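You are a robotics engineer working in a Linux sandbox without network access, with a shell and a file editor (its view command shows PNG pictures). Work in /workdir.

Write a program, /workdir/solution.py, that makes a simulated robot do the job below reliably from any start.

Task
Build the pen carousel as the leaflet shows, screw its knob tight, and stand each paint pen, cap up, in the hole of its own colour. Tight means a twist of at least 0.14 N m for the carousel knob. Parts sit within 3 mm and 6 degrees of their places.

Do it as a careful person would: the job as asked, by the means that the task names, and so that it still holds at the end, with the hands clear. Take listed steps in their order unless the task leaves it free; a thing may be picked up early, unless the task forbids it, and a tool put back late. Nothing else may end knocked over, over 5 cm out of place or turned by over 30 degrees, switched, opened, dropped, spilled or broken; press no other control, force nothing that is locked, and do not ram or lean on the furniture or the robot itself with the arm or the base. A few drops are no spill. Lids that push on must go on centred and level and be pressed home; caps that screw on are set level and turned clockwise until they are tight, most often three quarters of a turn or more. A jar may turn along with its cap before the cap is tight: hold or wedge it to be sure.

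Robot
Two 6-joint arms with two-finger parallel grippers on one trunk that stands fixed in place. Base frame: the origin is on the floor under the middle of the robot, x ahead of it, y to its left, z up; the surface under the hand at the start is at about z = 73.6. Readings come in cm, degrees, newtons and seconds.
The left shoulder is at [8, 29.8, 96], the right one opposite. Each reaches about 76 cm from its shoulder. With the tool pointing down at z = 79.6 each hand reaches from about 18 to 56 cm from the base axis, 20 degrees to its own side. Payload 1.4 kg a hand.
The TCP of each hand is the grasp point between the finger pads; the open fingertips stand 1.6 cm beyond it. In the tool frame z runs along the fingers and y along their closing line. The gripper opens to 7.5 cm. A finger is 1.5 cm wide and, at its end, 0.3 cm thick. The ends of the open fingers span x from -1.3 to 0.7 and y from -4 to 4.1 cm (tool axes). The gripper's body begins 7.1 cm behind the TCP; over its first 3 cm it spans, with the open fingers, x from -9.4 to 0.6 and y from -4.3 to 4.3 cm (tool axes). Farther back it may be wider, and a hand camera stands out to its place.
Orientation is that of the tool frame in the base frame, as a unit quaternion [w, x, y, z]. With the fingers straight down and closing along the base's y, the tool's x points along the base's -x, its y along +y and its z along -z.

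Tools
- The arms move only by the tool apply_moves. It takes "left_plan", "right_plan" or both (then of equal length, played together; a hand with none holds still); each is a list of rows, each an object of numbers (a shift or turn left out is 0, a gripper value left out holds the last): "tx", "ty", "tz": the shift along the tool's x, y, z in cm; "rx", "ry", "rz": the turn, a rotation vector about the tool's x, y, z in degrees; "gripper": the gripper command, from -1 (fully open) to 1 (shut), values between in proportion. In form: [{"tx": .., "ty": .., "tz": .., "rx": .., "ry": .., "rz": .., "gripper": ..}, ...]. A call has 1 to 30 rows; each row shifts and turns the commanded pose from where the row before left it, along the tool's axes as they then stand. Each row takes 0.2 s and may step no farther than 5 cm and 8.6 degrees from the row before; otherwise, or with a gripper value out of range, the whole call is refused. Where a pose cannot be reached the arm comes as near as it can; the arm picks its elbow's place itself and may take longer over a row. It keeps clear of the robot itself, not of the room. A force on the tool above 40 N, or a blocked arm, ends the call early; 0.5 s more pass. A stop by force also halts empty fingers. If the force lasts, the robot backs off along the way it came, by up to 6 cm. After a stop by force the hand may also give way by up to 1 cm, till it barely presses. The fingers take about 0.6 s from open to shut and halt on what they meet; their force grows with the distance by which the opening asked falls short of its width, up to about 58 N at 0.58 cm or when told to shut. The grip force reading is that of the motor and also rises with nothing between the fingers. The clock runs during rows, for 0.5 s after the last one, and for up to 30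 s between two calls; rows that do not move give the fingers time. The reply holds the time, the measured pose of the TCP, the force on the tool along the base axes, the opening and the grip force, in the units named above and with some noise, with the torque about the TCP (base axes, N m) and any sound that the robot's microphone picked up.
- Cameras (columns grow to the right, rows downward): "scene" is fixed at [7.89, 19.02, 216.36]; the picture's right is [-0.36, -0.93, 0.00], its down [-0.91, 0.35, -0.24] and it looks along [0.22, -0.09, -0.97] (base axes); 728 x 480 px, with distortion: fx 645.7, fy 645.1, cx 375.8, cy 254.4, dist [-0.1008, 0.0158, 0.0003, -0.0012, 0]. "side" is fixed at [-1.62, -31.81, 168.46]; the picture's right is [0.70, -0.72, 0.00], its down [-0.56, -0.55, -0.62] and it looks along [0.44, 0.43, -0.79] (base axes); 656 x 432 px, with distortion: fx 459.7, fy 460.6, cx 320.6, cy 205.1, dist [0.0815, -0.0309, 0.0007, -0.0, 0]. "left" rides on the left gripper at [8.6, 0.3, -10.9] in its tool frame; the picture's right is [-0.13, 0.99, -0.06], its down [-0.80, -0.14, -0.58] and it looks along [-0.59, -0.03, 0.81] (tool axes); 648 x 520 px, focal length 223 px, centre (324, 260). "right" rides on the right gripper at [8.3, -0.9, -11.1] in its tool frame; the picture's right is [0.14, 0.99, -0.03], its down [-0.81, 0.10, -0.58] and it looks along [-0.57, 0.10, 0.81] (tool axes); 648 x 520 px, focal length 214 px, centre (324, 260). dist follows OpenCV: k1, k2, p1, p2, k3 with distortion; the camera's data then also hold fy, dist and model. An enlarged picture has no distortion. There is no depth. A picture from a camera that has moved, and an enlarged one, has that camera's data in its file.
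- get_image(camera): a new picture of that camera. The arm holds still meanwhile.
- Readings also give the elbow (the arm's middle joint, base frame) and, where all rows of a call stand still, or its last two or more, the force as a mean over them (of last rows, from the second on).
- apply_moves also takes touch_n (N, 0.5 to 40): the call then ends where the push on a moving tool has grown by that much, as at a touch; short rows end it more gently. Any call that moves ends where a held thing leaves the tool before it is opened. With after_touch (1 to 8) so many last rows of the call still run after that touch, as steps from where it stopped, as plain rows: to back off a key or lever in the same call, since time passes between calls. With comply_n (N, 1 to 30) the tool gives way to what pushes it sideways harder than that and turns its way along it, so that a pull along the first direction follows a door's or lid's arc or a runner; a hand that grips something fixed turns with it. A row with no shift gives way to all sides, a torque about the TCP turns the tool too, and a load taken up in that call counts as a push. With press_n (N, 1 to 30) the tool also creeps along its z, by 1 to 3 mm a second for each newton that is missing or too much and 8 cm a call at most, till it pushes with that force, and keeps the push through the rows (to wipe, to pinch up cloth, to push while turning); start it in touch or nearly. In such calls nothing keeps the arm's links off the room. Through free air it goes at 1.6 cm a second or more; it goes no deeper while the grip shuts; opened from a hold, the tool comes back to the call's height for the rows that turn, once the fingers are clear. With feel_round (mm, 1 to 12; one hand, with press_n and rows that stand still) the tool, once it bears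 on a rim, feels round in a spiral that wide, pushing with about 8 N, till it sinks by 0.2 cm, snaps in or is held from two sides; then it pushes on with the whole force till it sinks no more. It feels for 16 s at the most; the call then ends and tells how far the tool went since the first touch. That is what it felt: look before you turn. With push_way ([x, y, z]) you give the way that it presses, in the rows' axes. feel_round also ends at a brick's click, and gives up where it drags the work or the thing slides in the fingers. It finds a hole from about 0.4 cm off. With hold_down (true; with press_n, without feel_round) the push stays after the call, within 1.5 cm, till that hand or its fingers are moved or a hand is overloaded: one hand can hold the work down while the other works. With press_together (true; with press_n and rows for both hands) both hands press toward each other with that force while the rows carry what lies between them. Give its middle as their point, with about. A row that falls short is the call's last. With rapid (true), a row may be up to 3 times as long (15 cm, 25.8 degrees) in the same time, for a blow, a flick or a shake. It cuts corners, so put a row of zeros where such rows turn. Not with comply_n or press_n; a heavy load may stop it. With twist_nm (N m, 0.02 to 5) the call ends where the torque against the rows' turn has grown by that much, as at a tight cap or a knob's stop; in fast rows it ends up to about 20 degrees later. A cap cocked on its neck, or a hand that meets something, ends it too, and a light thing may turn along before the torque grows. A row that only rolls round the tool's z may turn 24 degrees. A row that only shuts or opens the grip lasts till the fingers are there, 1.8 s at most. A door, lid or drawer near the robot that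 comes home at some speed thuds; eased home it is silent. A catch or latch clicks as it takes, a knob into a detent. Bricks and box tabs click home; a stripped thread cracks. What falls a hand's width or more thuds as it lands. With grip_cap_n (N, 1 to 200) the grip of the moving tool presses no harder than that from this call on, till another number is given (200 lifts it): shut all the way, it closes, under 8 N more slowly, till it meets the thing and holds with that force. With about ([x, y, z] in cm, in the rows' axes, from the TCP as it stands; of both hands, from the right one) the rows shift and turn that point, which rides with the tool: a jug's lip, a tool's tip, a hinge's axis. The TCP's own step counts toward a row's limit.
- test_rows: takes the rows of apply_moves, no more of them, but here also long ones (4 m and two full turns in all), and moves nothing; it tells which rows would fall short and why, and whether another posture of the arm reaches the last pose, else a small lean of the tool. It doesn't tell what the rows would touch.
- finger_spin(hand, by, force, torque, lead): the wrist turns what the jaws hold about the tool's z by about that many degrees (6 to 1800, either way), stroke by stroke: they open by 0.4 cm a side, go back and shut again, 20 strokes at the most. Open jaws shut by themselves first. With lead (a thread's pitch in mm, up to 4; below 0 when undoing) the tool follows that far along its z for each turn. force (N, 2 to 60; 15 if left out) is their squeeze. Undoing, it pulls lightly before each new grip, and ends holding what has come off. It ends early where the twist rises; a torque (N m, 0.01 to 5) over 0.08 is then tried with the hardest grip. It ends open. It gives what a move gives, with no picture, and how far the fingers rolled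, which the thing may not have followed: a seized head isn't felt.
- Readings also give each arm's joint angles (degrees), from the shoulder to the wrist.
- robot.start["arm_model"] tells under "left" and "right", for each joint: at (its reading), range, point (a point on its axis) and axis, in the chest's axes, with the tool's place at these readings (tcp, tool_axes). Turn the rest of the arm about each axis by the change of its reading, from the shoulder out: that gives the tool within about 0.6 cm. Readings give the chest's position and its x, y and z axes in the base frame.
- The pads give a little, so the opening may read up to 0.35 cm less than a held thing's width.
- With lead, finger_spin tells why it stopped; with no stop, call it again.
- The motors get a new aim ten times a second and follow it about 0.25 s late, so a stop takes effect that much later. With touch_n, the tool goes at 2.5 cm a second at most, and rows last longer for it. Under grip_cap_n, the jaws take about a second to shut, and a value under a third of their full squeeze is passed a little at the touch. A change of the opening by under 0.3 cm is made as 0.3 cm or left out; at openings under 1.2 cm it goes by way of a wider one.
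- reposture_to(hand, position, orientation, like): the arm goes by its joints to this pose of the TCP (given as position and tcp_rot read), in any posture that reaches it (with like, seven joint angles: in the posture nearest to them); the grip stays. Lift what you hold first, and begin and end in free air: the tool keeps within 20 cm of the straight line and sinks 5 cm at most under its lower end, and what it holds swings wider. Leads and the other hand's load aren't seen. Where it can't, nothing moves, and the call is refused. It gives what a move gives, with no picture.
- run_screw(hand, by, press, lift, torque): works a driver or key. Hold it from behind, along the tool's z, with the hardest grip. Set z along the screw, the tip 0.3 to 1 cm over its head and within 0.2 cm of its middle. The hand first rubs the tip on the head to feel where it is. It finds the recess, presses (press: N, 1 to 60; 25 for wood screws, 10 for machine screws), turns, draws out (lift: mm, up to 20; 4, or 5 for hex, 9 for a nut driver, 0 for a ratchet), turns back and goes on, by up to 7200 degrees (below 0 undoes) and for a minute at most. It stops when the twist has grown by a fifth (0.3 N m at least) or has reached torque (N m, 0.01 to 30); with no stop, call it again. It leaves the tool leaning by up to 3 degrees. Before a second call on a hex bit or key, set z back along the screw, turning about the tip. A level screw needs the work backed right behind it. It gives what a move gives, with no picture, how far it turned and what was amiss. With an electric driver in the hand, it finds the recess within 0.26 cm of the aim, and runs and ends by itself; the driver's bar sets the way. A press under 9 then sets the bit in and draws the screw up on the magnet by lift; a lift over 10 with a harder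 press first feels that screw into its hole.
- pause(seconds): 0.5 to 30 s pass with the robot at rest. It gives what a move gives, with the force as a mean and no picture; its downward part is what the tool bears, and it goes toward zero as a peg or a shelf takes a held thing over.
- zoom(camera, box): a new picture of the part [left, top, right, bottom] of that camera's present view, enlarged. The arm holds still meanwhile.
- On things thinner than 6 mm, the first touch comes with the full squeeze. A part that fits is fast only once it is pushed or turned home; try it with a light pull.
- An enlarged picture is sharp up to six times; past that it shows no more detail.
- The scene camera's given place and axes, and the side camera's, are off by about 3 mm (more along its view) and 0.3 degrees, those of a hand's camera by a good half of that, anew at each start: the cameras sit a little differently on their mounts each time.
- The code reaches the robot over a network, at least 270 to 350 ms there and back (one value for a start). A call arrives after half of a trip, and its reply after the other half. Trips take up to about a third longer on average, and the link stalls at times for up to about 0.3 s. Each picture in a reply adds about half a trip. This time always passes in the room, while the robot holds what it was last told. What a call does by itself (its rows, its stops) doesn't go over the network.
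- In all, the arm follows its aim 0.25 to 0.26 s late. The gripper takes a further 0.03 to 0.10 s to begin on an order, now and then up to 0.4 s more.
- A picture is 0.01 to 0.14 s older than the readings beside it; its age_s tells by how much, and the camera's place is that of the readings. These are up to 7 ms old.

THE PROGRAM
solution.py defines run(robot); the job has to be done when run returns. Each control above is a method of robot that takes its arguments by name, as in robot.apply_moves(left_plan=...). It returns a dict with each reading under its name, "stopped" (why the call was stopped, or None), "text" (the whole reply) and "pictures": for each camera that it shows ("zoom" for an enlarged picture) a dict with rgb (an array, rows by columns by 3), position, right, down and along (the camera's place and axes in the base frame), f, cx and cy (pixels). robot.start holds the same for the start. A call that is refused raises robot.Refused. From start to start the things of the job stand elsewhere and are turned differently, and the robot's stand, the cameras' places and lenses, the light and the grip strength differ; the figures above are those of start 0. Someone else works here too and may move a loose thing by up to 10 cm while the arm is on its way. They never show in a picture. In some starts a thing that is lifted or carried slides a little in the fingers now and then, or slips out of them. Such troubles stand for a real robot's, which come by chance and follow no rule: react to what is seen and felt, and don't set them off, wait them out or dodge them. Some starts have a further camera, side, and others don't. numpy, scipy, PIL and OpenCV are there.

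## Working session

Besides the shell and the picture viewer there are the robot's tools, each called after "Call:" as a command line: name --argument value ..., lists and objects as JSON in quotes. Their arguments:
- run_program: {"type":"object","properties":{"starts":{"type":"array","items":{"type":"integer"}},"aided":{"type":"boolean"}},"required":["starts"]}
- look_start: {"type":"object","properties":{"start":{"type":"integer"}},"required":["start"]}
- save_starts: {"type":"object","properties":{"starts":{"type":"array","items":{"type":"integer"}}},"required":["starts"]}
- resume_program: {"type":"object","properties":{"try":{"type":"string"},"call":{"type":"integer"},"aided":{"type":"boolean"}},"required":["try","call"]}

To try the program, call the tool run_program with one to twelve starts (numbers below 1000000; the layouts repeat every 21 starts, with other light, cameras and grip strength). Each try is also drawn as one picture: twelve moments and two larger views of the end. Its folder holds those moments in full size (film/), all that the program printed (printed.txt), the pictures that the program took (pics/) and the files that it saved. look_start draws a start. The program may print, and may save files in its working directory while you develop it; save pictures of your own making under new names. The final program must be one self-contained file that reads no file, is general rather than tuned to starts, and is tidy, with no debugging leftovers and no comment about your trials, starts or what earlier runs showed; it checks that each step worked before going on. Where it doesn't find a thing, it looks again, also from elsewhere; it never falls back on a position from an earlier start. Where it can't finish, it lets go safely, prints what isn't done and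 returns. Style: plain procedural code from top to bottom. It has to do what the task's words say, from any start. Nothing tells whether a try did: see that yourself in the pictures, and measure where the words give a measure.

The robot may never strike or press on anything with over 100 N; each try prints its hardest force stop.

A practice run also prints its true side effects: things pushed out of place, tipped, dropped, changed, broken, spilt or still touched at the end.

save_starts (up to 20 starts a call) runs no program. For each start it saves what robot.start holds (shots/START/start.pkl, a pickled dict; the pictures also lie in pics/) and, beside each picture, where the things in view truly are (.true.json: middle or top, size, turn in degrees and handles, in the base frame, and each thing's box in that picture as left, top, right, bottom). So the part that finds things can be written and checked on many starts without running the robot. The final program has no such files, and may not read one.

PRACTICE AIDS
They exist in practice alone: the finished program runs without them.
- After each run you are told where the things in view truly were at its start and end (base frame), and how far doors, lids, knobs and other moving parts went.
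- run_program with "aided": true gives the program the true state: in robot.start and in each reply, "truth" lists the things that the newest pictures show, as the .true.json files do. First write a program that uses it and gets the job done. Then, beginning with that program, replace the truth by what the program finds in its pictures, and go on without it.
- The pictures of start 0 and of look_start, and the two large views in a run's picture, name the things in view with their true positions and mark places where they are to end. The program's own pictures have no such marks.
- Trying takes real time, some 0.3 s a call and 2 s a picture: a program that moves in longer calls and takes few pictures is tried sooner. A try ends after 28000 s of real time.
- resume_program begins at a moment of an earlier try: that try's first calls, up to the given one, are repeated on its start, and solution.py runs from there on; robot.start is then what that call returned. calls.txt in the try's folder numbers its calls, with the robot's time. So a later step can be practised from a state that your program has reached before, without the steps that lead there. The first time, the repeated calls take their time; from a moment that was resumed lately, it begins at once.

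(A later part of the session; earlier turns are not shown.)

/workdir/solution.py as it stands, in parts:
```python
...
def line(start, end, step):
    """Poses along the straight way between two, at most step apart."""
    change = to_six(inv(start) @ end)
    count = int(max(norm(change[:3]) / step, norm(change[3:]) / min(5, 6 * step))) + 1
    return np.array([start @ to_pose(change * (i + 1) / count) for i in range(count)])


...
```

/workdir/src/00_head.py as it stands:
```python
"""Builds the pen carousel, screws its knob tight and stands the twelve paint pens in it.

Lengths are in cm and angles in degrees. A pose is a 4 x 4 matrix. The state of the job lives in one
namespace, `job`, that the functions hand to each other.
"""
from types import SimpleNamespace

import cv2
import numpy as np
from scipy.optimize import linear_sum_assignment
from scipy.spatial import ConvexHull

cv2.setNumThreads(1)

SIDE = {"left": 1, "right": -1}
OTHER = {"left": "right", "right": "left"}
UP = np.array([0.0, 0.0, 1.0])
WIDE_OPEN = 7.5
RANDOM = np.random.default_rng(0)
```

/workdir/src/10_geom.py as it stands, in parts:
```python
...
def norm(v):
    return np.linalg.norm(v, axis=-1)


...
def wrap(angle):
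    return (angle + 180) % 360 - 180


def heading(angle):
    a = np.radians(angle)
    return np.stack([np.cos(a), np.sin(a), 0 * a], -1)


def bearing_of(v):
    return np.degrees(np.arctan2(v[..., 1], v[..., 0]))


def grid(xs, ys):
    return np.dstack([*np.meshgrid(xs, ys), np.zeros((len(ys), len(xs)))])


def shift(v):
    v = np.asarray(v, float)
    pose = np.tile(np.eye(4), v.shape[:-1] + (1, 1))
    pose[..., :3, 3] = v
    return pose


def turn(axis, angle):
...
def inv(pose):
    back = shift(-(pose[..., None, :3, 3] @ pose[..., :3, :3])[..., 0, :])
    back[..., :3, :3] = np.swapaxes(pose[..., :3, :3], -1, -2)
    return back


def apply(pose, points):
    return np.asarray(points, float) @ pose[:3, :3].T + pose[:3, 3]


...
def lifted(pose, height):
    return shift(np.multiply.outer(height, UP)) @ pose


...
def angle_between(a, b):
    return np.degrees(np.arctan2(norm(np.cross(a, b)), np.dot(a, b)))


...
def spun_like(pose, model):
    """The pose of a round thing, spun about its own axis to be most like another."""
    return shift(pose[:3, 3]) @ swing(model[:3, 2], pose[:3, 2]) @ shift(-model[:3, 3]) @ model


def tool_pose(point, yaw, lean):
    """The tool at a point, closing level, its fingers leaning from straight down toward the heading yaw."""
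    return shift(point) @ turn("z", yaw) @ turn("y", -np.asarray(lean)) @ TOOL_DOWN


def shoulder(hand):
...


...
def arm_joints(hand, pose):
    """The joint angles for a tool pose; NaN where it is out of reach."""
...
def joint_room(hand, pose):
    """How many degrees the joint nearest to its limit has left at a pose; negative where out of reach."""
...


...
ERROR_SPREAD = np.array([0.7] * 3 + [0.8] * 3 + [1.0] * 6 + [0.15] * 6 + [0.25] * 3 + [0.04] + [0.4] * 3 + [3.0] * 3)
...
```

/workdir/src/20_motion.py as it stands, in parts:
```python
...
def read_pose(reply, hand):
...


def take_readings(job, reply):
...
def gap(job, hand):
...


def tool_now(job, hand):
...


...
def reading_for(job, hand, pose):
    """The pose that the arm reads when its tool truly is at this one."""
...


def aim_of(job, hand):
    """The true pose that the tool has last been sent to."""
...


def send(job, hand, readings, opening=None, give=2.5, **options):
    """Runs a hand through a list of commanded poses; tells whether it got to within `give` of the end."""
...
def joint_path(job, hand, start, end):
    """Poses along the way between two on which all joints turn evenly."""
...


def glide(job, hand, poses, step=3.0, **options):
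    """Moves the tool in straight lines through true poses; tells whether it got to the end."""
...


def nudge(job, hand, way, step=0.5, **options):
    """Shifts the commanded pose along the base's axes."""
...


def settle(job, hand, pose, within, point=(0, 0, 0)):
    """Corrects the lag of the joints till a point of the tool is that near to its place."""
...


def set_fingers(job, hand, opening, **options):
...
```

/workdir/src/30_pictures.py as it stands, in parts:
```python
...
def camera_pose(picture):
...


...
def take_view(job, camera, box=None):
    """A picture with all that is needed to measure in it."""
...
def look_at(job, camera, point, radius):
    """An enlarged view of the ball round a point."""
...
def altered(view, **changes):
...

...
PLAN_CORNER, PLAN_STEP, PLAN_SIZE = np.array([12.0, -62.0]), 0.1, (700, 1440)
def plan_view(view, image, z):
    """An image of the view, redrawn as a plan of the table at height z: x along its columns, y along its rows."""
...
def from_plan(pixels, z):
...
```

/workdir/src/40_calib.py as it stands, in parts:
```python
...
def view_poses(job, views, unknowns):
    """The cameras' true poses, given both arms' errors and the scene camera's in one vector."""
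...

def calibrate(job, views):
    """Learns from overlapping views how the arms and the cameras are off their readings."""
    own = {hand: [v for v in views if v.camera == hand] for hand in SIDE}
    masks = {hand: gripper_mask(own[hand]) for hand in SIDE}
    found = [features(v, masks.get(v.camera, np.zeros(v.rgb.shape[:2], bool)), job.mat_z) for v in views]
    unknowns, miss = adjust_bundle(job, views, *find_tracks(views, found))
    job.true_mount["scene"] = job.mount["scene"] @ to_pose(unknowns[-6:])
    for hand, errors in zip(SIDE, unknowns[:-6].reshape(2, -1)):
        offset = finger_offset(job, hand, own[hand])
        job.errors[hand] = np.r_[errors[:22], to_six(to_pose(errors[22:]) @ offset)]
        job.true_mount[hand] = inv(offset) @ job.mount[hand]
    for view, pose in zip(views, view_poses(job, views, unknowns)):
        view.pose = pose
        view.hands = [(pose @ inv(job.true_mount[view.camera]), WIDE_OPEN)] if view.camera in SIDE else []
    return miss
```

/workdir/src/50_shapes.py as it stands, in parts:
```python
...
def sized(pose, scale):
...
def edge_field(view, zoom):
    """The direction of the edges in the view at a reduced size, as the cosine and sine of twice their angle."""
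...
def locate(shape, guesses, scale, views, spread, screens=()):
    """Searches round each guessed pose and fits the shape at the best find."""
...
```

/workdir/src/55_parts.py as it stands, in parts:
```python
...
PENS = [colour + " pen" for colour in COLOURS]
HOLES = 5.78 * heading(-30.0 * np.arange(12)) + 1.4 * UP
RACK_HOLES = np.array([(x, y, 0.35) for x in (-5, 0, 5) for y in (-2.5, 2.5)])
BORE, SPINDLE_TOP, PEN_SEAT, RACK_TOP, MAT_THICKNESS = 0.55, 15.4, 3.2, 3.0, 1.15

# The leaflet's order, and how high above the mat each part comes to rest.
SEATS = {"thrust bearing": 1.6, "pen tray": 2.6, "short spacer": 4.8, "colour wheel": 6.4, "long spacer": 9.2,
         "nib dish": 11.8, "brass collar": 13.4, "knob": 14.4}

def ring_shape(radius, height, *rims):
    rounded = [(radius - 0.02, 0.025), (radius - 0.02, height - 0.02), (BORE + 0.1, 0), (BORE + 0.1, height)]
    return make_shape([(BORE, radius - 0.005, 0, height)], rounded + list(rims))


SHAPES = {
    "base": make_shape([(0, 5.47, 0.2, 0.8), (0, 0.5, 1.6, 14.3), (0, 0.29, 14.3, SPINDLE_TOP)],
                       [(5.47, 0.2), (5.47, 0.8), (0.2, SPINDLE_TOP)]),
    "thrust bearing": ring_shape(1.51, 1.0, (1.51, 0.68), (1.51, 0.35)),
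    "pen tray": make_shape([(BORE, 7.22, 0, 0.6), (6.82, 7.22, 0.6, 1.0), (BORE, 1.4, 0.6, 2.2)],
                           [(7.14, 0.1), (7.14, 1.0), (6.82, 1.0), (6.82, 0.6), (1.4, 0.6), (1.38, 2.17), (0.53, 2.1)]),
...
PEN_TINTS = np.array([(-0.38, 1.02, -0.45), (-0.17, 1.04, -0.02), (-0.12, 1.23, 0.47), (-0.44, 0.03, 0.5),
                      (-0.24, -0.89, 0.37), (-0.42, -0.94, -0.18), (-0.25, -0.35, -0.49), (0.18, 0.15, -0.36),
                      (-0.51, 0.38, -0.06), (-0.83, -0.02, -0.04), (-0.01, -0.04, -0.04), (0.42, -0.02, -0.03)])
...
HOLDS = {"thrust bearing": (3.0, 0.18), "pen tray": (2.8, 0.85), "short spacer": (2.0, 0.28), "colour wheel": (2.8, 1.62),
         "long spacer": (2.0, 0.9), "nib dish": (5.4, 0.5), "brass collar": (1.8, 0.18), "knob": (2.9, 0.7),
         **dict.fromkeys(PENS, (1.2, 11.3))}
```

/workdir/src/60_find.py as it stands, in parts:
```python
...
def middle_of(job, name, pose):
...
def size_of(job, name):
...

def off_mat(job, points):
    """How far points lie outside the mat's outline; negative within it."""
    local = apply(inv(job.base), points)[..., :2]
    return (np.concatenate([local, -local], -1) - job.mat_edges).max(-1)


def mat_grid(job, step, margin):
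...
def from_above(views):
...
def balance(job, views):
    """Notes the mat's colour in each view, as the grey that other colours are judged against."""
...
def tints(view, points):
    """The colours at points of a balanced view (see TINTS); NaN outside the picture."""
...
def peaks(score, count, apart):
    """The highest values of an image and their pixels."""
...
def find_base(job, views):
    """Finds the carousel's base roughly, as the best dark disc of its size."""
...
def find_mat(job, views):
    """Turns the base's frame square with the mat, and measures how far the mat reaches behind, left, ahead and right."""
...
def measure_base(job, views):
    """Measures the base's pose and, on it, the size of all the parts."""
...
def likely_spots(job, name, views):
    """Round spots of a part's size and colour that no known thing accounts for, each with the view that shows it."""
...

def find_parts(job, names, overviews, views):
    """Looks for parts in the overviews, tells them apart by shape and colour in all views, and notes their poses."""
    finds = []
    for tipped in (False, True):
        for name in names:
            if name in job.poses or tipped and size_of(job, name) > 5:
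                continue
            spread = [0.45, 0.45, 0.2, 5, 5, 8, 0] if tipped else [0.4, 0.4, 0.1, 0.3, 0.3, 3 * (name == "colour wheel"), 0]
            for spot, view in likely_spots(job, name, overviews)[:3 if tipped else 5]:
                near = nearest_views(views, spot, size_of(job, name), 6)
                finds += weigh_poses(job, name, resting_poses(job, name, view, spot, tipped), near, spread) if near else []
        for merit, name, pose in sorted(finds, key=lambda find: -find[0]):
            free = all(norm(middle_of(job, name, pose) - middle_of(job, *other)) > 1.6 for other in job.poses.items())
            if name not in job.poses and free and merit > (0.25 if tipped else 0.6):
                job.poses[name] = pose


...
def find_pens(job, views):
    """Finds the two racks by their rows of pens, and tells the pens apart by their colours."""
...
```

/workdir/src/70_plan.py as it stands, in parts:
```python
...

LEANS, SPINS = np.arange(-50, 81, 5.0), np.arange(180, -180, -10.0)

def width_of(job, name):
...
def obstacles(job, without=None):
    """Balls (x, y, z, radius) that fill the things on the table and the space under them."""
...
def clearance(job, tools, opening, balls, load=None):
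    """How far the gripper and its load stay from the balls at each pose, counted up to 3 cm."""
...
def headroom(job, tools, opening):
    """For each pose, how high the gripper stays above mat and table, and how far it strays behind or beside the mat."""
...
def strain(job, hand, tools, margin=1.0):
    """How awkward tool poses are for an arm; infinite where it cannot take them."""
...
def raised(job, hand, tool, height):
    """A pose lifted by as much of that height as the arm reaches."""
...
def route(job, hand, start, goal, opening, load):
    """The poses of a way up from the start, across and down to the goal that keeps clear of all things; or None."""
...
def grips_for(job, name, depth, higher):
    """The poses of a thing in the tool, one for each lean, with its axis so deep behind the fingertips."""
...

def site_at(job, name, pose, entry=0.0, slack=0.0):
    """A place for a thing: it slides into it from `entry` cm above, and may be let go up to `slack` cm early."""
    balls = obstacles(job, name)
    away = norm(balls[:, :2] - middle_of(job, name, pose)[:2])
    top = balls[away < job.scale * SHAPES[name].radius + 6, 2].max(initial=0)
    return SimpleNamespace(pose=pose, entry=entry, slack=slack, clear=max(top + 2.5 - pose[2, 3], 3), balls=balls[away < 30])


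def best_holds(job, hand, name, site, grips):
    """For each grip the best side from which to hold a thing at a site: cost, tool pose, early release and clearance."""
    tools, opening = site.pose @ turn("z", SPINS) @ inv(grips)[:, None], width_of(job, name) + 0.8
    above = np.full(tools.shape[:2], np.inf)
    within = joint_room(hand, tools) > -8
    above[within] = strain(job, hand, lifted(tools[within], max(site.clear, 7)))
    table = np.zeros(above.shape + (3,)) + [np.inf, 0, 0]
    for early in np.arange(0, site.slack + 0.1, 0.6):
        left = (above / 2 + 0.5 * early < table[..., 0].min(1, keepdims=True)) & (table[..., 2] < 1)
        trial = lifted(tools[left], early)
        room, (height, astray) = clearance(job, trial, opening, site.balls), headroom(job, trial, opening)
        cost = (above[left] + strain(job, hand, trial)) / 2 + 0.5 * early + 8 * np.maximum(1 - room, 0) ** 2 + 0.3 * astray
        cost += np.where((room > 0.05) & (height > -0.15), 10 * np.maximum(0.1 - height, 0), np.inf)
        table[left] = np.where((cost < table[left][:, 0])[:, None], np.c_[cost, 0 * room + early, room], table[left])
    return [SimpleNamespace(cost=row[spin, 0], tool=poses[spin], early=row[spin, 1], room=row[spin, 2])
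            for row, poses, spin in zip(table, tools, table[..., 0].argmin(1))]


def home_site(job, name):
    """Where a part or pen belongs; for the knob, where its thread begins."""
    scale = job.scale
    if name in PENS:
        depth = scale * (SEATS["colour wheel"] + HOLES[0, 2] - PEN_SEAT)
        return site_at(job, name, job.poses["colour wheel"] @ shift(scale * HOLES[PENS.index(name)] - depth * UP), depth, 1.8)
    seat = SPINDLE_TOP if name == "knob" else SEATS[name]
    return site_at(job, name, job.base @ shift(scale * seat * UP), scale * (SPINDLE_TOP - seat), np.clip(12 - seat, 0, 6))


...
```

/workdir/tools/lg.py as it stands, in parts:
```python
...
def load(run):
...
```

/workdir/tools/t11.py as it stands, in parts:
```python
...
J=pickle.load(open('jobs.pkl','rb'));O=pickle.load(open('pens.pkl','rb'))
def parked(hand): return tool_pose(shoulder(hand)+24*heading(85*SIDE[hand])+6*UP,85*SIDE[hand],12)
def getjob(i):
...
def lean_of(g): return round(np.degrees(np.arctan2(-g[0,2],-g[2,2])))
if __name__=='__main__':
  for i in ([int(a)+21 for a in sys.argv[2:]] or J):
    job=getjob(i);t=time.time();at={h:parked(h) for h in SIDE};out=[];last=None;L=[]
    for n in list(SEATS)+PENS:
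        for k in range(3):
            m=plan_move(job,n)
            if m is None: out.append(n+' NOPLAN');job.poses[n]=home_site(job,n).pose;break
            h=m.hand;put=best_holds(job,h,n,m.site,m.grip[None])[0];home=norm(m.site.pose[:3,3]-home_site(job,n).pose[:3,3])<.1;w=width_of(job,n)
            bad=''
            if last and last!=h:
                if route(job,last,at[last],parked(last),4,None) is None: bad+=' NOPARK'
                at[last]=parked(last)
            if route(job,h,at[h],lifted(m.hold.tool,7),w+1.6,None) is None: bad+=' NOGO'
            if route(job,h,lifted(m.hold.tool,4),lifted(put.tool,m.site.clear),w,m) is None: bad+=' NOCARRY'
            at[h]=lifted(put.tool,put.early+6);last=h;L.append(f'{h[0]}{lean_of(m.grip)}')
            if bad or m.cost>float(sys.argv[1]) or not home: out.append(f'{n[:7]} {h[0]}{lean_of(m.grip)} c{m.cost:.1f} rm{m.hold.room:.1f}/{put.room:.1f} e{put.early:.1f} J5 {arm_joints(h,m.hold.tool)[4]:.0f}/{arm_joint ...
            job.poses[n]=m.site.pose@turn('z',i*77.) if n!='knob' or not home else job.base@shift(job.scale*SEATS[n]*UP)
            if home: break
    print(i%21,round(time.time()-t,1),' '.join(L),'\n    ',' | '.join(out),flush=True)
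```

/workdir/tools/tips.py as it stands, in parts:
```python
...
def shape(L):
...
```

```bash
cd /workdir && python3 - <<'EOF'
p='src/70_plan.py';s=open(p).read()
s=s.replace("LEANS, SPINS = np.arange(-50, 81, 5.0), np.arange(180, -180, -10.0)","LEANS, SPINS = np.arange(-130, 131, 5.0), turn(\"z\", np.arange(180, -180, -10.0))")
s=s.replace('''    tools, opening = site.pose @ turn("z", SPINS) @ inv(grips)[:, None], width_of(job, name) + 0.8
''','''    either_way = name in REVERSIBLE and not upright(site.pose)
    poses = np.vstack([pose @ SPINS for pose in [site.pose, reversed_pose(job, name, site.pose)][:1 + either_way]])
    tools, opening = poses @ inv(grips)[:, None], width_of(job, name) + 0.8
''').replace("within = joint_room(hand, tools) > -8","within = (tools[..., 2, 2] < -0.1) & (joint_room(hand, tools) > -8)")
s=s[:s.index("def home_site")]+'''def wheel_hole(job, name, index):
    """A hole of the wheel, as a site for a pen."""
    wheel = job.poses["colour wheel"]
    depth = job.scale * (HOLES[0, 2] + (SEATS["colour wheel"] - PEN_SEAT) * (wheel[2, 3] > job.mat_z + 3))
    return site_at(job, name, wheel @ shift(job.scale * HOLES[index] - depth * UP), "colour wheel", depth, max(depth - 2.7, 0))


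def home_sites(job, name):
    """Where a part or pen belongs; for the knob, where its thread begins."""
    if name in PENS:
        return [wheel_hole(job, name, PENS.index(name))]
    seat = SPINDLE_TOP if name == "knob" else SEATS[name]
    return [site_at(job, name, job.base @ shift(job.scale * seat * UP), "base", job.scale * (SPINDLE_TOP - seat), np.clip(12 - seat, 0, 6))]


def vacant(job, name, sites):
    feet = [job.poses[pen][:3, 3] for pen in PENS if pen != name and pen in job.poses]
    return [site for site in sites if all(norm(site.pose[:3, 3] - foot) > 1.5 for foot in feet)]


def wheel_sites(job, name):
    return vacant(job, name, [wheel_hole(job, name, index) for index in range(len(HOLES))])


def rack_sites(job, name):
    depth = job.scale * (RACK_TOP - RACK_HOLES[0, 2])
    return vacant(job, name, [site_at(job, name, rack @ shift(hole), "rack", depth) for rack in job.racks for hole in job.scale * RACK_HOLES])


def spare_sites(job, name):
    """Places where a thing can be set down for a while: standing or, if it lies now, also lying another way round."""
    balls, room = obstacles(job, name), size_of(job, name) + 2
    spots = [shift(spot - job.base[:3, 3]) @ job.base for spot in mat_grid(job, 7, -room - 1).reshape(-1, 3)
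             if norm(balls[:, :2] - spot[:2]).min() > room and spot[0] < job.base[0, 3] + room]
    sites = rack_sites(job, name) + wheel_sites(job, name) if name in PENS else [site_at(job, name, spot) for spot in spots]
    on_side = turn("y", 90) @ shift(-job.scale * np.array([SHAPES[name].radius, 0, SHAPES[name].height / 2]))
    if spots and not upright(job.poses[name]):
        sites += [site_at(job, name, RANDOM.choice(spots) @ spin @ on_side) for spin in SPINS]
    return sites


def plan_move(job, name, goals):
    """The best hand, grip and side for taking a thing to one of the goals or, failing that, to a spare site first."""
    moves, source = [], site_at(job, name, job.poses[name])
    spare_height = min(job.scale * (SHAPES[name].height - HOLDS[name][1]), 1.5)
    for extra, depth, higher in ((0, 0.55, 0), (2, 0.25, 0), (4, 0.55, 0.4 * spare_height), (7, 0.25, 0.6 * spare_height)):
        grips = grips_for(job, name, depth, higher)

        def holds_at(site):
            holds = [hold for hand in SIDE for hold in best_holds(job, hand, name, site, grips)]
            return holds, np.array([hold.cost for hold in holds])

        holds, taking = holds_at(source)
        taking += extra + RANDOM.uniform(0, job.setbacks, len(taking))
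        putting = [holds_at(goal)[1] for goal in goals]
        options = [(taking + costs, goal) for costs, goal in zip(putting, goals)]
        if np.min(taking + putting) > taking.min() + np.min(putting) + 7:
            for site in spare_sites(job, name):
                resting = holds_at(site)[1]
                options.append((taking + resting + np.min(resting + putting) + 5, site))
        moves += [(costs.min(), holds[costs.argmin()], site) for costs, site in options]
        cost, hold, site = min(moves, key=lambda move: move[0])
        if cost < 7 + 2 * extra:
            break
    return (hold, site) if cost < np.inf else (None, None)
'''
s=s.replace('''def site_at(job, name, pose, entry=0.0, slack=0.0):
    """A place for a thing: it slides into it from `entry` cm above, and may be let go up to `slack` cm early."""''','''def site_at(job, name, pose, holder=None, entry=0.0, slack=0.0):
    """A place for a thing. It slides onto or into its holder for `entry` cm, and may be let go `slack` cm early."""''')
s=s.replace("    return SimpleNamespace(pose=pose, entry=entry, slack=slack, clear=max(top + 2.5 - pose[2, 3], 3), balls=balls[away < 30])","    return SimpleNamespace(pose=pose, holder=holder, entry=entry, slack=slack, clear=max(top + 2.5 - pose[2, 3], 3),\n                           balls=balls[away < 30])")
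s=s.replace('''    return [SimpleNamespace(cost=row[spin, 0], tool=poses[spin], early=row[spin, 1], room=row[spin, 2])
            for row, poses, spin in zip(table, tools, table[..., 0].argmin(1))]''','''    best = np.arange(len(grips)), table[..., 0].argmin(1)
    return [SimpleNamespace(name=name, hand=hand, grip=grip, tool=tool, cost=cost, early=early, room=room)
            for grip, tool, (cost, early, room) in zip(grips, tools[best], table[best])]''')
s=s.replace('''    table = np.zeros(above.shape''','''    above += ((np.degrees(np.arccos(-0.999 * tools[..., 2, 2])) - (50 if name in PENS else 35)) / 35) ** 2
    table = np.zeros(above.shape''')
open(p,'w').write(s)
p='src/60_find.py';s=open(p).read()
s=s.replace('''def off_mat(''','''def upright(pose):
    return bool(pose[2, 2] > 0.7)


def reversed_pose(job, name, pose):
    return pose @ shift(job.scale * SHAPES[name].height * UP) @ turn("x", 180)


def off_mat(''')
open(p,'w').write(s)
p='src/55_parts.py';s=open(p).read()
s=s.replace('''

def ring_shape''','''REVERSIBLE = ["thrust bearing", "short spacer", "long spacer", "brass collar"]


def ring_shape''',1)
open(p,'w').write(s)
EOF
cat > src/75_survey.py <<'EOF'


# ---------------------------------------------------------------- looking round

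# Viewpoints of a hand: behind the carousel's base, to the hand's own side, above the mat, lean, and yaw to its own side.
VIEWPOINTS = [(-19, 30, 23, 10, 0), (-7, 32, 27, 35, 30), (-2, 24, 22, 40, -25), (-15, 18, 26, 20, -40),
              (-3, 14, 23, 25, 10), (-21, 10, 22, 5, 25), (-11, 6, 28, 45, -10), (-2, 2, 22, 35, 35),
              (-14, -2, 22, 20, 0), (-5, 0, 25, 45, -30), (-19, 16, 22, 35, 45), (-11, 26, 22, 15, -15)]


def parked(hand):
    return tool_pose(shoulder(hand) + 24 * heading(85 * SIDE[hand]) + 6 * UP, 85 * SIDE[hand], 15)


def travel(job, hand, goal, opening=None, load=None):
    """Takes a hand to a pose on a way that keeps clear of all things; tells whether it arrived."""
    for _ in range(3):
        way = route(job, hand, aim_of(job, hand), goal, opening or gap(job, hand), load)
        if way is None or load and not holding(job, load):
            break
        if glide(job, hand, way, opening=opening, give=0.8):
            return True
    return False


def holding(job, load):
    return abs(gap(job, load.hand) + 0.1 - width_of(job, load.name)) < 0.45


def park(job, hand):
    return norm((aim_of(job, hand) - parked(hand))[:3, 3]) < 6 or travel(job, hand, parked(hand), WIDE_OPEN)


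def swing_to(job, hand, goal):
    """Takes a hand to a pose by its joints, high above the table."""
    return glide(job, hand, joint_path(job, hand, aim_of(job, hand), goal)[1:], give=0.8)


def whole_view(job):
    return take_view(job, "scene", (0, 0, *job.lenses["scene"]["rgb"].shape[1::-1]))


def overviews(job):
    """Enlarged views from the scene camera that cover the mat and the table round it."""
    middles = [(x, y, 0) for x in (-14, 10) for y in (-36, -12, 12, 36)] + [(26, 0, 0)]
    return [look_at(job, "scene", middle, 18.5) for middle in apply(job.base, middles)]


def tour(job, offset):
    """Plain views from both hands at all viewpoints, shifted by an offset, and some enlarged ones of the base."""
    plain, enlarged = [], []
    for hand, side in SIDE.items():
        for i, (x, y, z, lean, yaw) in enumerate(VIEWPOINTS):
            point = apply(job.base, np.add([x, side * y, z], offset))
            azimuth = bearing_of(point - shoulder(hand))
            poses = tool_pose(point - np.outer(sorted(range(-12, 30), key=abs), heading(azimuth)), azimuth + side * yaw, lean)
            poses = poses[np.isfinite(strain(job, hand, poses))]
            if len(poses) and swing_to(job, hand, poses[0]):
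                plain.append(take_view(job, hand))
                if i % 5 == 3:
                    enlarged.append(look_at(job, hand, apply(job.base, 7 * UP), 11))
        swing_to(job, hand, parked(hand))
    return plain, enlarged


def survey(job):
    """Calibrates the arms and cameras and finds the base, the mat, the pens and the parts; tells whether it could."""
    for hand in SIDE:
        swing_to(job, hand, parked(hand))
    for offset in ((0, 0, 0), (-3, 2, 2), (2, -2, 3)):
        whole = whole_view(job)
        if not find_base(job, [whole]):
            continue
        find_mat(job, [whole])
        above = overviews(job)
        plain, enlarged = tour(job, offset)
        if calibrate(job, above + plain, enlarged + [whole]) and measure_base(job, above + plain + enlarged):
            find_mat(job, above)
            balance(job, above + plain + [whole])
            job.ground = whole.ground
            find_pens(job, above + plain)
        if job.racks:
            find_parts(job, list(SEATS), above + plain + [whole])
            return True
    return False


def search(job, name, thorough):
    """Looks for a thing anew, from above and, if thorough, from the hands too."""
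    if all(park(job, hand) for hand in SIDE):
        views = overviews(job) + [whole_view(job)]
        if thorough:
            views += tour(job, [*RANDOM.uniform(-3, 3, 2), 3])[0]
        balance(job, views)
        if name in PENS:
            find_pen(job, name, views)
        else:
            find_parts(job, [part for part in SEATS if part not in job.poses], views)


def screens_for(job, name):
    """The things that may hide a thing, as shapes with their sized poses."""
    return [(SHAPES[other], sized(pose, job.scale)) for other, pose in [("base", job.base), *job.poses.items()] if other != name]


def close_view(job, camera, name, pose):
    return look_at(job, camera, middle_of(job, name, pose), size_of(job, name) + 1.3)


def sighted(job, name, guesses, views, spread):
    """The pose near a guess at which the views show a thing; None if the last of them doesn't show it there."""
    fit = locate(SHAPES[name], guesses, job.scale, views, spread, screens_for(job, name))
    return fit.pose if fit.found[-1] > 0.25 else None


def note_wheel(job, pose):
    """Turns the wheel and its pens about the spindle to match a pose seen; gives that motion."""
    wheel = job.poses["colour wheel"]
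    motion = spun_like(wheel, pose) @ inv(wheel)
    for name in ["colour wheel"] + PENS:
        if name in job.poses and upright(job.poses[name]) and norm((job.poses[name] - wheel)[:2, 3]) < 7:
            job.poses[name] = motion @ job.poses[name]
    return motion


def follow_wheel(job):
    """Sees from above, by its holes and their colours, how the wheel is turned; gives its motion since last seen."""
    wheel = job.poses["colour wheel"]
    view = altered(close_view(job, "scene", "colour wheel", wheel), ground=job.ground)
    pose = sighted(job, "colour wheel", wheel @ turn("z", [0, -10, 10]), [view], [0.15, 0.15, 0.05, 0, 0, 3, 0])
    if pose is None:
        return None
    poses = pose @ turn("z", np.arange(0, 360, 30))
    patches = job.scale * (HOLES + 1.06 * heading(np.arange(0, 360, 30))[:, None])
    misses = [np.fmin(norm(tints(view, apply(pose, patches)) - PEN_TINTS), 0.8).mean() for pose in poses]
    return note_wheel(job, poses[np.argmin(misses)])
EOF
cat > src/80_handle.py <<'EOF'


# ---------------------------------------------------------------- picking up and putting down

def rise(job, hand, height, step=2.0):
    glide(job, hand, [raised(job, hand, aim_of(job, hand), height)], step)


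def let_go(job, hand):
    set_fingers(job, hand, gap(job, hand) + 0.9)
    rise(job, hand, 5)


def reach_down(job, hand, tool):
    """Brings the open fingers down round a thing; tells whether nothing was in their way."""
    glide(job, hand, [lifted(tool, 2.8), lifted(tool, 0.1)], 1.0, touch_n=6)
    if tool_now(job, hand)[2, 3] < tool[2, 3] + 0.6:
        settle(job, hand, tool, 0.1)
        return True
    rise(job, hand, 4)
    return False


def pick_up(job, hold):
    """Takes a close look at a thing, grips it and lifts it a little; tells whether the hand then holds it."""
    hand, name, planned = hold.hand, hold.name, hold.tool @ hold.grip
    opening = min(width_of(job, name) + np.clip(hold.room + 0.4, 0.8, 2), WIDE_OPEN)
    if not (park(job, OTHER[hand]) and travel(job, hand, raised(job, hand, hold.tool, 8.5), opening)):
        return False
    guess = spun_like(planned, job.poses.pop(name))
    views = [close_view(job, hand, name, guess)]
    glide(job, hand, [lifted(hold.tool, 3.3)], 1.5)
    views.append(close_view(job, hand, name, guess))
    tilt, spin = (0.7, 4 * (name == "colour wheel")) if guess[2, 2] > 0.998 else (5, 5)
    pose = sighted(job, name, [guess], views, [0.35, 0.35, 0.2, tilt, tilt, spin, 0])
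    if pose is None:
        return False
    tool = spun_like(pose, planned) @ inv(hold.grip)
    if not reach_down(job, hand, tool):
        return False
    hold.grip = inv(tool_now(job, hand)) @ pose
    set_fingers(job, hand, 0, grip_cap_n=GRIP_FORCE)
    if not holding(job, hold):
        let_go(job, hand)
        return False
    rise(job, hand, 4, 0.8)
    return holding(job, hold)


def measure_grip(job, load, view, spreads):
    """Sees how a thing sits in the fingers, which may be off by each of these spreads (cm, degrees) along the pads."""
    back = inv(tool_now(job, load.hand))
    view = altered(view, pose=back @ view.pose, hands=[(np.eye(4), gap(job, load.hand))])
    screens, spin = [(shape, back @ pose) for shape, pose in screens_for(job, load.name)], 1.5 + (load.name == "colour wheel")
    fits = [locate(SHAPES[load.name], [load.grip], job.scale, [view], [slide, 0.1, slide, spin, pivot, spin, 0], screens)
            for slide, pivot in spreads]
    to_beat = 0.22
    for fit in fits:
        if fit.found[0] > to_beat:
            load.grip, to_beat = fit.pose, fit.found[0] + 0.08


def lower(job, hand, tool, foot):
    """Lowers the tool to a pose, wiggling the foot of its load in where it catches; tells whether it got there."""
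    catches = 0
    for step in range(9):
        left = apply(tool, foot) - apply(tool_now(job, hand), foot)
        if left[2] > -0.2 - 0.04 * step:
            return True
        if catches == 3 or gap(job, hand) < 0.5:
            break
        down, before = min(-left[2], 1.6 * (1 + step - catches)), tool_now(job, hand)[2, 3]
        nudge(job, hand, [0.6 * left[0], 0.6 * left[1], -down], 0.4, touch_n=5)
        if before - tool_now(job, hand)[2, 3] < down - 0.55:
            catches += 1
            spiral = (0.2 + 0.2 * catches) * np.sin(np.linspace(0, np.pi, 25))[:, None] * heading(45.0 * np.arange(25))
            send(job, hand, shift(spiral - 0.6 * UP) @ read_pose(job.reply, hand))
    return False


def carry_over(job, load, site):
    """Carries a thing to above a site and sees how it sits by then; gives the hold for setting it down, or None."""
    for _ in range(3):
        hold = best_holds(job, load.hand, load.name, site, load.grip[None])[0]
        if hold.cost == np.inf or not travel(job, load.hand, lifted(hold.tool, site.clear), load=load):
            return None
        view = close_view(job, load.hand, load.name, tool_now(job, load.hand) @ load.grip)
        measure_grip(job, load, view, [(0.1, 3), (0.5, 10)])
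        if norm((load.grip - hold.grip)[:3, 3]) < 0.8 and angle_between(load.grip[:3, 2], hold.grip[:3, 2]) < 6:
            break
    return hold


def set_in(job, load, site):
    """Brings a thing into a site without letting go; tells whether it got there."""
    hand, hold = load.hand, carry_over(job, load, site)
    if hold is None:
        return False
    target, axis = hold.tool @ hold.grip, job.base[:3, 2]

    def tool_above(height):
        return shift(height * axis) @ spun_like(target, tool_now(job, hand) @ load.grip) @ inv(load.grip)

    glide(job, hand, [tool_above(site.clear - 0.5), tool_above(site.entry + 0.6)], 1.0, touch_n=6)
    if site.holder:
        view = look_at(job, hand, site.pose[:3, 3] + site.entry * axis, 2.5 + job.scale * SHAPES[load.name].radius)
        measure_grip(job, load, view, [(0.06, 1), (0.3, 5)])
    if site.holder == "colour wheel":
        wheel = job.poses[site.holder]
        seen = sighted(job, site.holder, [wheel], [view], [0.1, 0.1, 0.05, 0, 0, 1.5, 0])
        if seen is not None:
            target = seen @ inv(wheel) @ target
            site.pose = note_wheel(job, seen) @ site.pose
    settle(job, hand, tool_above(site.entry + 0.6), 0.06 if site.holder else 0.3, load.grip[:3, 3])
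    return lower(job, hand, tool_above(hold.early + 0.05), load.grip[:3, 3])


def put_down(job, load, site):
    """Sets a thing down at a site or, failing that, at a spare one; lets go and sees where it then is."""
    hand, name = load.hand, load.name
    for attempt in range(7):
        if attempt > 2:
            site = min(spare_sites(job, name), default=site,
                       key=lambda spare: best_holds(job, hand, name, spare, load.grip[None])[0].cost + RANDOM.uniform())
        if set_in(job, load, site) or not holding(job, load):
            break
        rise(job, hand, 2)
    if name == "knob" and site.holder and holding(job, load):
        start_thread(job, hand)
    released = tool_now(job, hand) @ load.grip
    guesses = [spun_like(site.pose, released), released]
    let_go(job, hand)
    slide, spin = (0.08, 0) if site.holder else (0.4, 5)
    for height in (0, 4):
        rise(job, hand, height) if height else None
        view = close_view(job, hand, name, guesses[0])
        pose = sighted(job, name, guesses, [view], [slide, slide, 0.25, 1, 1, 6 if name == "colour wheel" else spin, 0])
        if pose is not None:
            job.poses[name] = pose
            break


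def bring(job, name, sites_of):
    """Puts a thing at one of the sites that a function lists for it; tells whether it was seen there in the end."""
    searches, aside = 0, []
    for job.setbacks in range(12):
        if name not in job.poses:
            searches += 1
            search(job, name, searches > 1)
            if name not in job.poses and searches > 3:
                break
            continue
        goals, pose = sites_of(job, name), job.poses[name]
        for goal in goals:
            if norm((pose - goal.pose)[:3, 3]) < 0.55 and angle_between(pose[:3, 2], goal.pose[:3, 2]) < 5:
                job.poses[name] = spun_like(goal.pose, pose)
                return all(bring(job, pen, rack_sites) for pen in aside)
        hold, site = plan_move(job, name, goals)
        if hold is None:
            pens = [pen for pen in PENS if pen in job.poses and name in SEATS and norm((job.poses[pen] - pose)[:2, 3]) < 15]
            aside += sorted(pens, key=lambda pen: norm((job.poses[pen] - pose)[:2, 3]))[:1]
            if not (pens and bring(job, aside[-1], wheel_sites)):
                del job.poses[name]
        elif pick_up(job, hold):
            searches = 0
            motion = follow_wheel(job) if site.holder == "colour wheel" else None
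            put_down(job, hold, site if motion is None else site_at(job, name, motion @ site.pose, site.holder, site.entry, site.slack))
    return False
EOF
cat > src/85_knob.py <<'EOF'


# ---------------------------------------------------------------- screwing the knob

def turn_on_spindle(job, hand, angle, step=8.0, **options):
    """Turns a hand about the spindle, as far as the arm allows; tells whether nothing stopped it."""
    angles = np.linspace(0, angle, int(abs(angle) / step) + 2)[1:]
    poses = job.base @ turn("z", angles) @ inv(job.base) @ aim_of(job, hand)
    poses = poses[:np.cumprod(np.isfinite(strain(job, hand, poses, 0.5))).sum()]
    return send(job, hand, reading_for(job, hand, poses), **options)


def start_thread(job, hand):
    """Presses the knob lightly onto its stud and gives it a first turn."""
    nudge(job, hand, -0.9 * UP, 0.3)
    turn_on_spindle(job, hand, -80, 5)
    nudge(job, hand, np.clip(tool_now(job, hand)[2, 3] - aim_of(job, hand)[2, 3], 0, 1) * UP)


def best_stroke(job):
    """The hand that can turn the knob farthest in one go, with its poses along that stroke, 10 degrees apart."""
    grips, strokes = grips_for(job, "knob", 0.55, 0.15)[(LEANS >= 0) & (LEANS <= 55)], []
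    for hand in SIDE:
        facing = turn("z", bearing_of(job.base[:3, 3] - shoulder(hand)))
        tools = spun_like(job.poses["knob"], facing) @ SPINS @ inv(grips)[:, None]
        fine = np.isfinite(strain(job, hand, lifted(tools, -1), 1.5) + strain(job, hand, lifted(tools, 3), 1.5))
        for poses, row in zip(tools, fine):
            before, after = np.cumprod(row[17:9:-1]).sum(), np.cumprod(row[18:26]).sum()
            strokes.append((len(poses[18 - before:18 + after]) - strain(job, hand, poses[18]), hand, poses[18 - before:18 + after]))
    return max(strokes, key=lambda stroke: stroke[0])[1:]


def twist(job, hand):
    return job.reply[hand + "_wrist_torque"][2]


def final_twist(job, hand, stroke, force):
    """Turns the knob on in small steps; gives the torque that it took, beyond that of the empty hand."""
    readings = []
    set_fingers(job, hand, width_of(job, "knob") + 1.5)
    start = stroke[max(len(stroke) // 2 - 4, 0)]
    turn_on_spindle(job, hand, wrap(bearing_of(start[:3, 1]) - bearing_of(aim_of(job, hand)[:3, 1])))
    for step in range(19):
        if step == 5:
            set_fingers(job, hand, 0, grip_cap_n=force)
        turn_on_spindle(job, hand, -4, 3)
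        readings.append(twist(job, hand))
        taken = np.mean(sorted(readings[5:] + [0, 0, 0])[-3:]) - np.mean(readings[:5])
        if step > 6 and taken > TIGHT + 0.08:
            break
    return taken


def tighten(job):
    """Screws the knob down stroke by stroke; tells whether it then is tight and seen on its seat."""
    hand, stroke = best_stroke(job)
    opening, force, tight = width_of(job, "knob") + 1.5, GRIP_FORCE, False
    seat = job.base @ shift(job.scale * SEATS["knob"] * UP)
    if len(stroke) < 3 or not (park(job, OTHER[hand]) and travel(job, hand, lifted(stroke[0], 3), opening)):
        return False
    travel_left, angle = job.poses.pop("knob")[2, 3] - seat[2, 3], 10 * (len(stroke) - 1)
    for turned in np.arange(0, 16, angle / 360):
        sunk = min(PITCH * turned, travel_left)
        glide(job, hand, [lifted(stroke[0], -sunk)], 1.0)
        set_fingers(job, hand, 0, grip_cap_n=force)
        if gap(job, hand) < 2:
            break
        if turned < 1.2:
            nudge(job, hand, -0.6 * UP)
        free = turn_on_spindle(job, hand, -angle, twist_nm=0.2)
        if turned > 3 and (not free or twist(job, hand) > 0.15):
            taken = final_twist(job, hand, stroke, force)
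            tight = taken > TIGHT + 0.04
            force = min(force + 6 * (taken > 0.09), 50)
        if tight:
            break
        set_fingers(job, hand, opening)
        turn_on_spindle(job, hand, wrap(bearing_of(stroke[0][:3, 1]) - bearing_of(aim_of(job, hand)[:3, 1]) - 90) + 90)
    let_go(job, hand)
    pose = sighted(job, "knob", [seat, lifted(seat, 0.8)], [close_view(job, hand, "knob", seat)], [0.08, 0.08, 0.25, 1, 1, 0, 0])
    if pose is not None:
        job.poses["knob"] = pose
    return tight and pose is not None and pose[2, 3] < seat[2, 3] + 0.45
EOF
cat > src/88_run.py <<'EOF'


# ---------------------------------------------------------------- the job

def new_job(robot):
    lenses = robot.start["pictures"]
    job = SimpleNamespace(robot=robot, lenses=lenses, joints={}, play=dict.fromkeys(SIDE, 0.0), poses={}, racks=[],
                          errors=dict.fromkeys(SIDE, 0 * ERROR_SPREAD), scale=1.0, mat_z=TABLE_Z + MAT_THICKNESS, setbacks=0)
    job.command = {hand: read_pose(robot.start, hand) for hand in SIDE}
    job.mount = {camera: inv(job.command.get(camera, np.eye(4))) @ camera_pose(lenses[camera]) for camera in [*SIDE, "scene"]}
    job.true_mount = dict(job.mount)
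    take_readings(job, robot.start)
    return job


def do_job(job):
    """Goes through the leaflet's steps; gives what isn't done."""
    if not survey(job):
        return "nothing is built: the base or the pens were not found"
    for name in SEATS:
        if not bring(job, name, home_sites):
            return f"the {name} and all that follows it are not in place"
    if not any((("knob" in job.poses or bring(job, "knob", home_sites)) and tighten(job)) for _ in range(3)):
        return "the knob is not tight and the pens are not in place"
    if not any(all(park(job, hand) for hand in SIDE) and follow_wheel(job) is not None for _ in range(3)):
        return "the wheel's colours were not seen and the pens are not in place"
    left_over = []
    for step in (PENS[:6], PENS[6:]):
        left_over += [pen for pen in sorted(step, key=lambda pen: job.poses[pen][1, 3]) if not bring(job, pen, home_sites)]
    return left_over and "not in place: " + ", ".join(left_over)


def run(robot):
    job = new_job(robot)
    undone = do_job(job)
    if job.racks:
        for hand in SIDE:
            park(job, hand)
    print("Not done: " + undone if undone else "The carousel is built, its knob is tight and the pens stand in their holes.")
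EOF
python3 - <<'EOF'
p='/workdir/src/55_parts.py';s=open(p).read()
s=s.replace('''BORE, SPINDLE_TOP, PEN_SEAT, RACK_TOP, MAT_THICKNESS = 0.55, 15.4, 3.2, 3.0, 1.15
''','''BORE, SPINDLE_TOP, PITCH, PEN_SEAT, RACK_TOP, MAT_THICKNESS = 0.55, 15.4, 0.1, 3.2, 3.0, 1.15
''')
open(p,'w').write(s)
p='/workdir/src/00_head.py';s=open(p).read()
s=s.replace("WIDE_OPEN = 7.5\n","WIDE_OPEN = 7.5\nTABLE_Z = 73.8  # roughly; the cameras measure the true height\nGRIP_FORCE = 20  # N\nTIGHT = 0.14  # N m\n")
open(p,'w').write(s)
p='/workdir/src/60_find.py';s=open(p).read()
s=s.replace("def find_parts(job, names, overviews, views):","def find_parts(job, names, views):").replace("likely_spots(job, name, overviews)","likely_spots(job, name, from_above(views))").replace("Looks for parts in the overviews,","Looks for parts from above,")
s+='''

def lying_pens(job, view):
    """The best pairs of parallel edges on the mat in a view, as (score, the pose of a pen lying between them)."""
    z, half = job.mat_z + 0.6, 6 * job.scale
    plan = plan_view(view, view.rgb, z)
    x, y, w, h = cv2.boundingRect(plan[..., 1].copy())
    if min(w, h) < 40:
        return []
    field, found = edge_field(SimpleNamespace(rgb=plan[y:y + h, x:x + w]), 0.5), []
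    cells = 2 * PLAN_STEP * grid(np.arange(-34, 35), np.arange(-34, 35))
    for angle in np.arange(0, 180, 3):
        edges = field @ np.float32(-heading(2 * angle)[:2])
        along, across = cells @ heading(angle), cells @ heading(angle + 90)
        lines = [np.exp(-((across - side * job.scale) / 0.17) ** 2) * (abs(along) < half) for side in (0.6, -0.6)]
        score, pixel = peaks(np.minimum(*(cv2.filter2D(edges, -1, line / line.sum()) for line in lines)), 1, 0)[0]
        middle = from_plan(2 * pixel + 0.5 + [x, y], z)
        found.append((score, shift(middle) @ turn("z", angle) @ turn("y", 90) @ shift(-middle_of(job, PENS[0], np.eye(4)))))
    return found


def find_pen(job, name, views):
    """Looks for one pen in the vacant holes and lying about, and notes its pose."""
'''
open(p,'w').write(s)
p='/workdir/src/40_calib.py';s=open(p).read()
s=s.replace('''def calibrate(job, views):
    """Learns from overlapping views how the arms and the cameras are off their readings."""''','''def calibrate(job, views, others):
    """Learns from overlapping views how arms and cameras are off their readings, and corrects these and other views."""''')
s=s.replace("    for view, pose in zip(views, view_poses(job, views, unknowns)):","    for view, pose in zip(views + others, view_poses(job, views + others, unknowns)):").replace("    return miss\n","    return miss < 0.8\n")
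open(p,'w').write(s)
p='/workdir/tools/t11.py';s=open(p).read()
s=s[:s.index("if __name__")].replace("def parked(hand)","def parked_(hand)")+'''if __name__=='__main__':
  for i in ([int(a)+21 for a in sys.argv[2:]] or J):
    job=getjob(i);t=time.process_time();at={h:parked(h) for h in SIDE};out=[];last=[None];L=[]
    def go(n,f):
        aside=[]
        for k in range(5):
            G=f(job,n);m,site=plan_move(job,n,G)
            if m is None:
                p=min(PENS,key=lambda p:norm((job.poses[p]-job.poses[n])[:2,3]));out.append(n+' NOPLAN '+p)
                if n in PENS: return
                go(p,wheel_sites);aside.append(p);continue
            h=m.hand;put=best_holds(job,h,n,site,m.grip[None])[0];home=any(site is g for g in G);w=width_of(job,n);bad=''
            if last[0] and last[0]!=h:
                if route(job,last[0],at[last[0]],parked(last[0]),7.5,None) is None: bad+=' NOPARK'
                at[last[0]]=parked(last[0])
            if route(job,h,at[h],lifted(m.tool,7),w+1.6,None) is None: bad+=' NOGO'
            if route(job,h,lifted(m.tool,4),lifted(put.tool,site.clear),w,m) is None: bad+=' NOCARRY'
            at[h]=lifted(put.tool,put.early+5);last[0]=h;L.append(f'{h[0]}{lean_of(m.grip)}')
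            if bad or m.cost+put.cost>float(sys.argv[1]) or not home: out.append(f'{n[:7]} {h[0]}{lean_of(m.grip)} c{m.cost:.1f}+{put.cost:.1f} rm{m.room:.1f}/{put.room:.1f} e{put.early:.1f} J5 {arm_joints(h,m.tool)[4]:.0f}/{arm_joints(h,put.tool)[4]:.0f}'+bad+('' if home else f' VIA{site.pose[:3,3].round()}{site.pose[:3,2].round(1)}'))
            job.poses[n]=site.pose@turn('z',i*77.)
            if home: break
        for p in aside: go(p,rack_sites)
    for n in list(SEATS)+PENS:
        go(n,home_sites)
        if n=='knob': h,S=best_stroke(job);L.append(f'[{h[0]}{len(S)*10-10}@{angle_between(S[0,:3,2],-UP):.0f}]');job.poses[n]=job.base@shift(job.scale*SEATS[n]*UP)
    print(i%21,round(time.process_time()-t,1),' '.join(L),'\\n    '*bool(out)+' | '.join(out),flush=True)
'''
open(p,'w').write(s)
EOF
cd tools; export OPENBLAS_NUM_THREADS=1; (timeout 550 python3 t11.py 5 0 1 2 3 4 5 6 7 8 9 > a.txt 2>&1 & timeout 550 python3 t11.py 5 10 11 12 13 14 15 16 17 18 19 > b.txt 2>&1; wait; cat a.txt b.txt | cut -c1-700)
```

```text
0 10.9 r50 l50 l40 l35 l35 r35 l35 l35 [l140@25] l45 l45 l35 l55 r60 r60 l50 r50 l45 l50 l60 r45 
1 9.9 l50 l50 l70 r35 r35 r40 r35 r35 [l140@55] r50 l50 r55 l45 r35 r45 l35 l40 l45 r55 r45 r40 
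2 9.0 r50 l50 l-25 l35 l25 l5 l20 l5 [l150@55] l50 l50 l50 l50 l50 l45 l50 l40 l30 l35 l45 l45 
3 8.5 r50 r50 r50 l35 l30 l-25 l35 l35 [l150@20] l50 l50 l65 r65 l45 l45 l55 l50 l65 l50 l40 l45 
4 8.3 r50 l50 l35 l35 l35 l40 l30 l35 [l140@55] l45 l75 l30 r65 r60 l50 r55 l45 l55 l50 l45 l55 
    orange  l75 c2.0+3.2 rm0.8/0.7 e0.0 J5 -44/-60
5 9.9 r50 l50 r45 r35 r35 r35 l35 l35 [r140@45] r50 r35 l50 l45 l40 l45 r50 r45 r50 l55 l50 r55 
6 25.8 r50 l50 r50 r50 r50 r50 r50 r50 r50 r50 r50 r50 r35 l35 l35 r30 r35 [l140@55] r50 l45 l50 l50 l75 r40 r40 l40 r50 l40 r50 l45 
    short spacer NOPLAN grey pen | short spacer NOPLAN red pen | short spacer NOPLAN red pen | short spacer NOPLAN red pen | short spacer NOPLAN red pen
7 9.7 r50 l50 r40 l35 l30 r45 l40 r50 [l150@1] r70 r65 r55 r50 l50 l50 l55 l55 l50 l45 l30 l30 
8 10.5 l50 r50 l40 l35 l35 l35 l35 l40 [l140@30] r45 l40 l40 l45 l50 r50 r45 r55 l50 l45 r40 r50 
9 10.3 r50 l50 l45 r35 l35 l30 l30 l35 [l140@50] r50 l45 l40 l40 l50 r55 r50 l50 r50 l50 r50 l55 
10 10.6 l50 r50 l40 l35 l35 r35 l30 l35 [l140@30] l50 r50 l65 l50 l35 l40 r60 l40 l50 l50 r50 r50 
11 17.5 r50 r50 r50 r50 r35 r50 r50 l35 r35 l35 r35 r35 [l130@55] l50 r50 r50 l50 r55 l45 l50 l45 r50 r50 l50 r45 
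    short spacer NOPLAN orange pen | short spacer NOPLAN yellow pen
12 23.1 l50 l50 r40 r35 r35 l35 r40 l-90 r60 [l140@55] l45 r50 l50 r50 r45 l50 r55 l45 l65 l45 l40 r50 
    knob l-90 c0.6+0.3 rm3.0/3.0 e0.0 J5 -5/10 VIA[35. -2. 77.][-0.6  0.8  0. ]
13 8.6 r50 r50 r40 l35 l35 r35 l35 l35 [l140@55] l50 l60 l45 r55 r55 r50 l45 l50 l65 l45 l65 l45 
14 11.2 l50 r50 l45 r35 r35 l35 l45 l35 [r140@55] r50 r40 r45 l35 r50 l45 l50 r50 l50 l50 r50 l35 
15 11.0 r50 l50 l45 r35 l35 l35 l35 r40 [l140@55] l45 l50 l45 l55 r50 r55 l35 r60 r55 r50 l45 r45 
16 8.0 l-25 l50 l-30 l35 l5 l20 l45 l40 [l150@1] l45 l45 l50 l45 l50 l55 l50 l35 l25 l35 l40 l45 
    brass c l45 c1.4+4.0 rm1.0/0.3 e0.0 J5 -39/0
17 10.1 l50 l50 r35 r35 l35 r35 l30 r35 [l140@55] l50 r50 r50 r50 l50 l45 l50 r55 r35 l55 l50 r50 
18 9.6 l50 r50 l40 l35 r35 l35 r45 l40 [r140@55] r45 l45 l50 r50 r60 r70 r45 r50 r45 r55 l50 l55 
    brass c r45 c1.8+3.9 rm0.8/0.3 e0.0 J5 17/-2
19 9.2 l40 l50 l40 l35 l35 r40 r40 l35 [l140@15] r45 l70 l45 l40 l30 l30 l35 l50 r55 r50 r50 r55 
```

```bash
cd /workdir/tools && cat > t13.py <<'EOF'
from t11 import *
job=getjob(27);n='short spacer';P=reversed_pose(job,n,job.poses[n]);s=site_at(job,n,P);print(s.clear)
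g=grips_for(job,n,.55,0);T=P@SPINS@inv(g)[:,None]
for i,l in enumerate(LEANS):
    if -70<=l<=-35:
        k=T[i,:,2,2].argmin()
        for k in (k-1,k,(k+1)%36):
            t=T[i,k][None];print(l,k,strain(job,'right',t),strain(job,'right',lifted(t,7)),strain(job,'right',lifted(t,s.clear)),clearance(job,t,2.7,s.balls),headroom(job,t,2.7))
EOF
python3 t13.py
```

```text
5.707205604193916
-70.0 -1 [inf] [inf] [inf] [2.38] (array([-0.39]), array([6.15]))
-70.0 0 [inf] [inf] [inf] [1.77] (array([-0.12]), array([5.57]))
-70.0 1 [inf] [inf] [inf] [0.] (array([-0.21]), array([5.09]))
-65.0 -1 [inf] [inf] [inf] [1.97] (array([-0.42]), array([5.08]))
-65.0 0 [inf] [inf] [inf] [1.17] (array([-0.16]), array([4.48]))
-65.0 1 [inf] [inf] [inf] [0.] (array([-0.25]), array([3.99]))
-60.0 -1 [inf] [inf] [inf] [1.1] (array([-0.46]), array([4.]))
-60.0 0 [inf] [inf] [inf] [0.45] (array([-0.19]), array([3.39]))
-60.0 1 [0.85] [inf] [inf] [0.] (array([-0.28]), array([2.96]))
-55.0 -1 [0.15] [0.15] [0.15] [0.39] (array([-0.48]), array([3.16]))
-55.0 0 [0.02] [0.02] [0.02] [-0.15] (array([-0.22]), array([3.05]))
-55.0 1 [0.02] [0.02] [0.02] [-0.6] (array([-0.31]), array([2.93]))
-50.0 -1 [0.15] [0.15] [0.15] [-0.47] (array([-0.5]), array([3.13]))
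-50.0 0 [0.02] [0.02] [0.02] [-0.37] (array([-0.24]), array([3.02]))
-50.0 1 [0.02] [0.02] [0.02] [-0.79] (array([-0.32]), array([2.9]))
-45.0 -1 [0.14] [0.14] [0.14] [-1.34] (array([-0.89]), array([3.1]))
-45.0 0 [0.02] [0.02] [0.02] [-1.24] (array([-0.47]), array([2.99]))
-45.0 1 [0.01] [0.01] [0.01] [-1.15] (array([-0.6]), array([2.86]))
-40.0 -1 [0.14] [0.14] [0.14] [-1.75] (array([-2.21]), array([3.07]))
-40.0 0 [0.03] [0.03] [0.03] [-1.46] (array([-1.82]), array([2.95]))
-40.0 1 [0.01] [0.01] [0.01] [-1.16] (array([-1.95]), array([2.83]))
-35.0 -1 [0.13] [0.13] [0.13] [-1.91] (array([-3.51]), array([3.05]))
-35.0 0 [0.03] [0.03] [0.03] [-1.53] (array([-3.16]), array([2.92]))
-35.0 1 [0.01] [0.01] [0.01] [-1.22] (array([-3.28]), array([2.8]))
```

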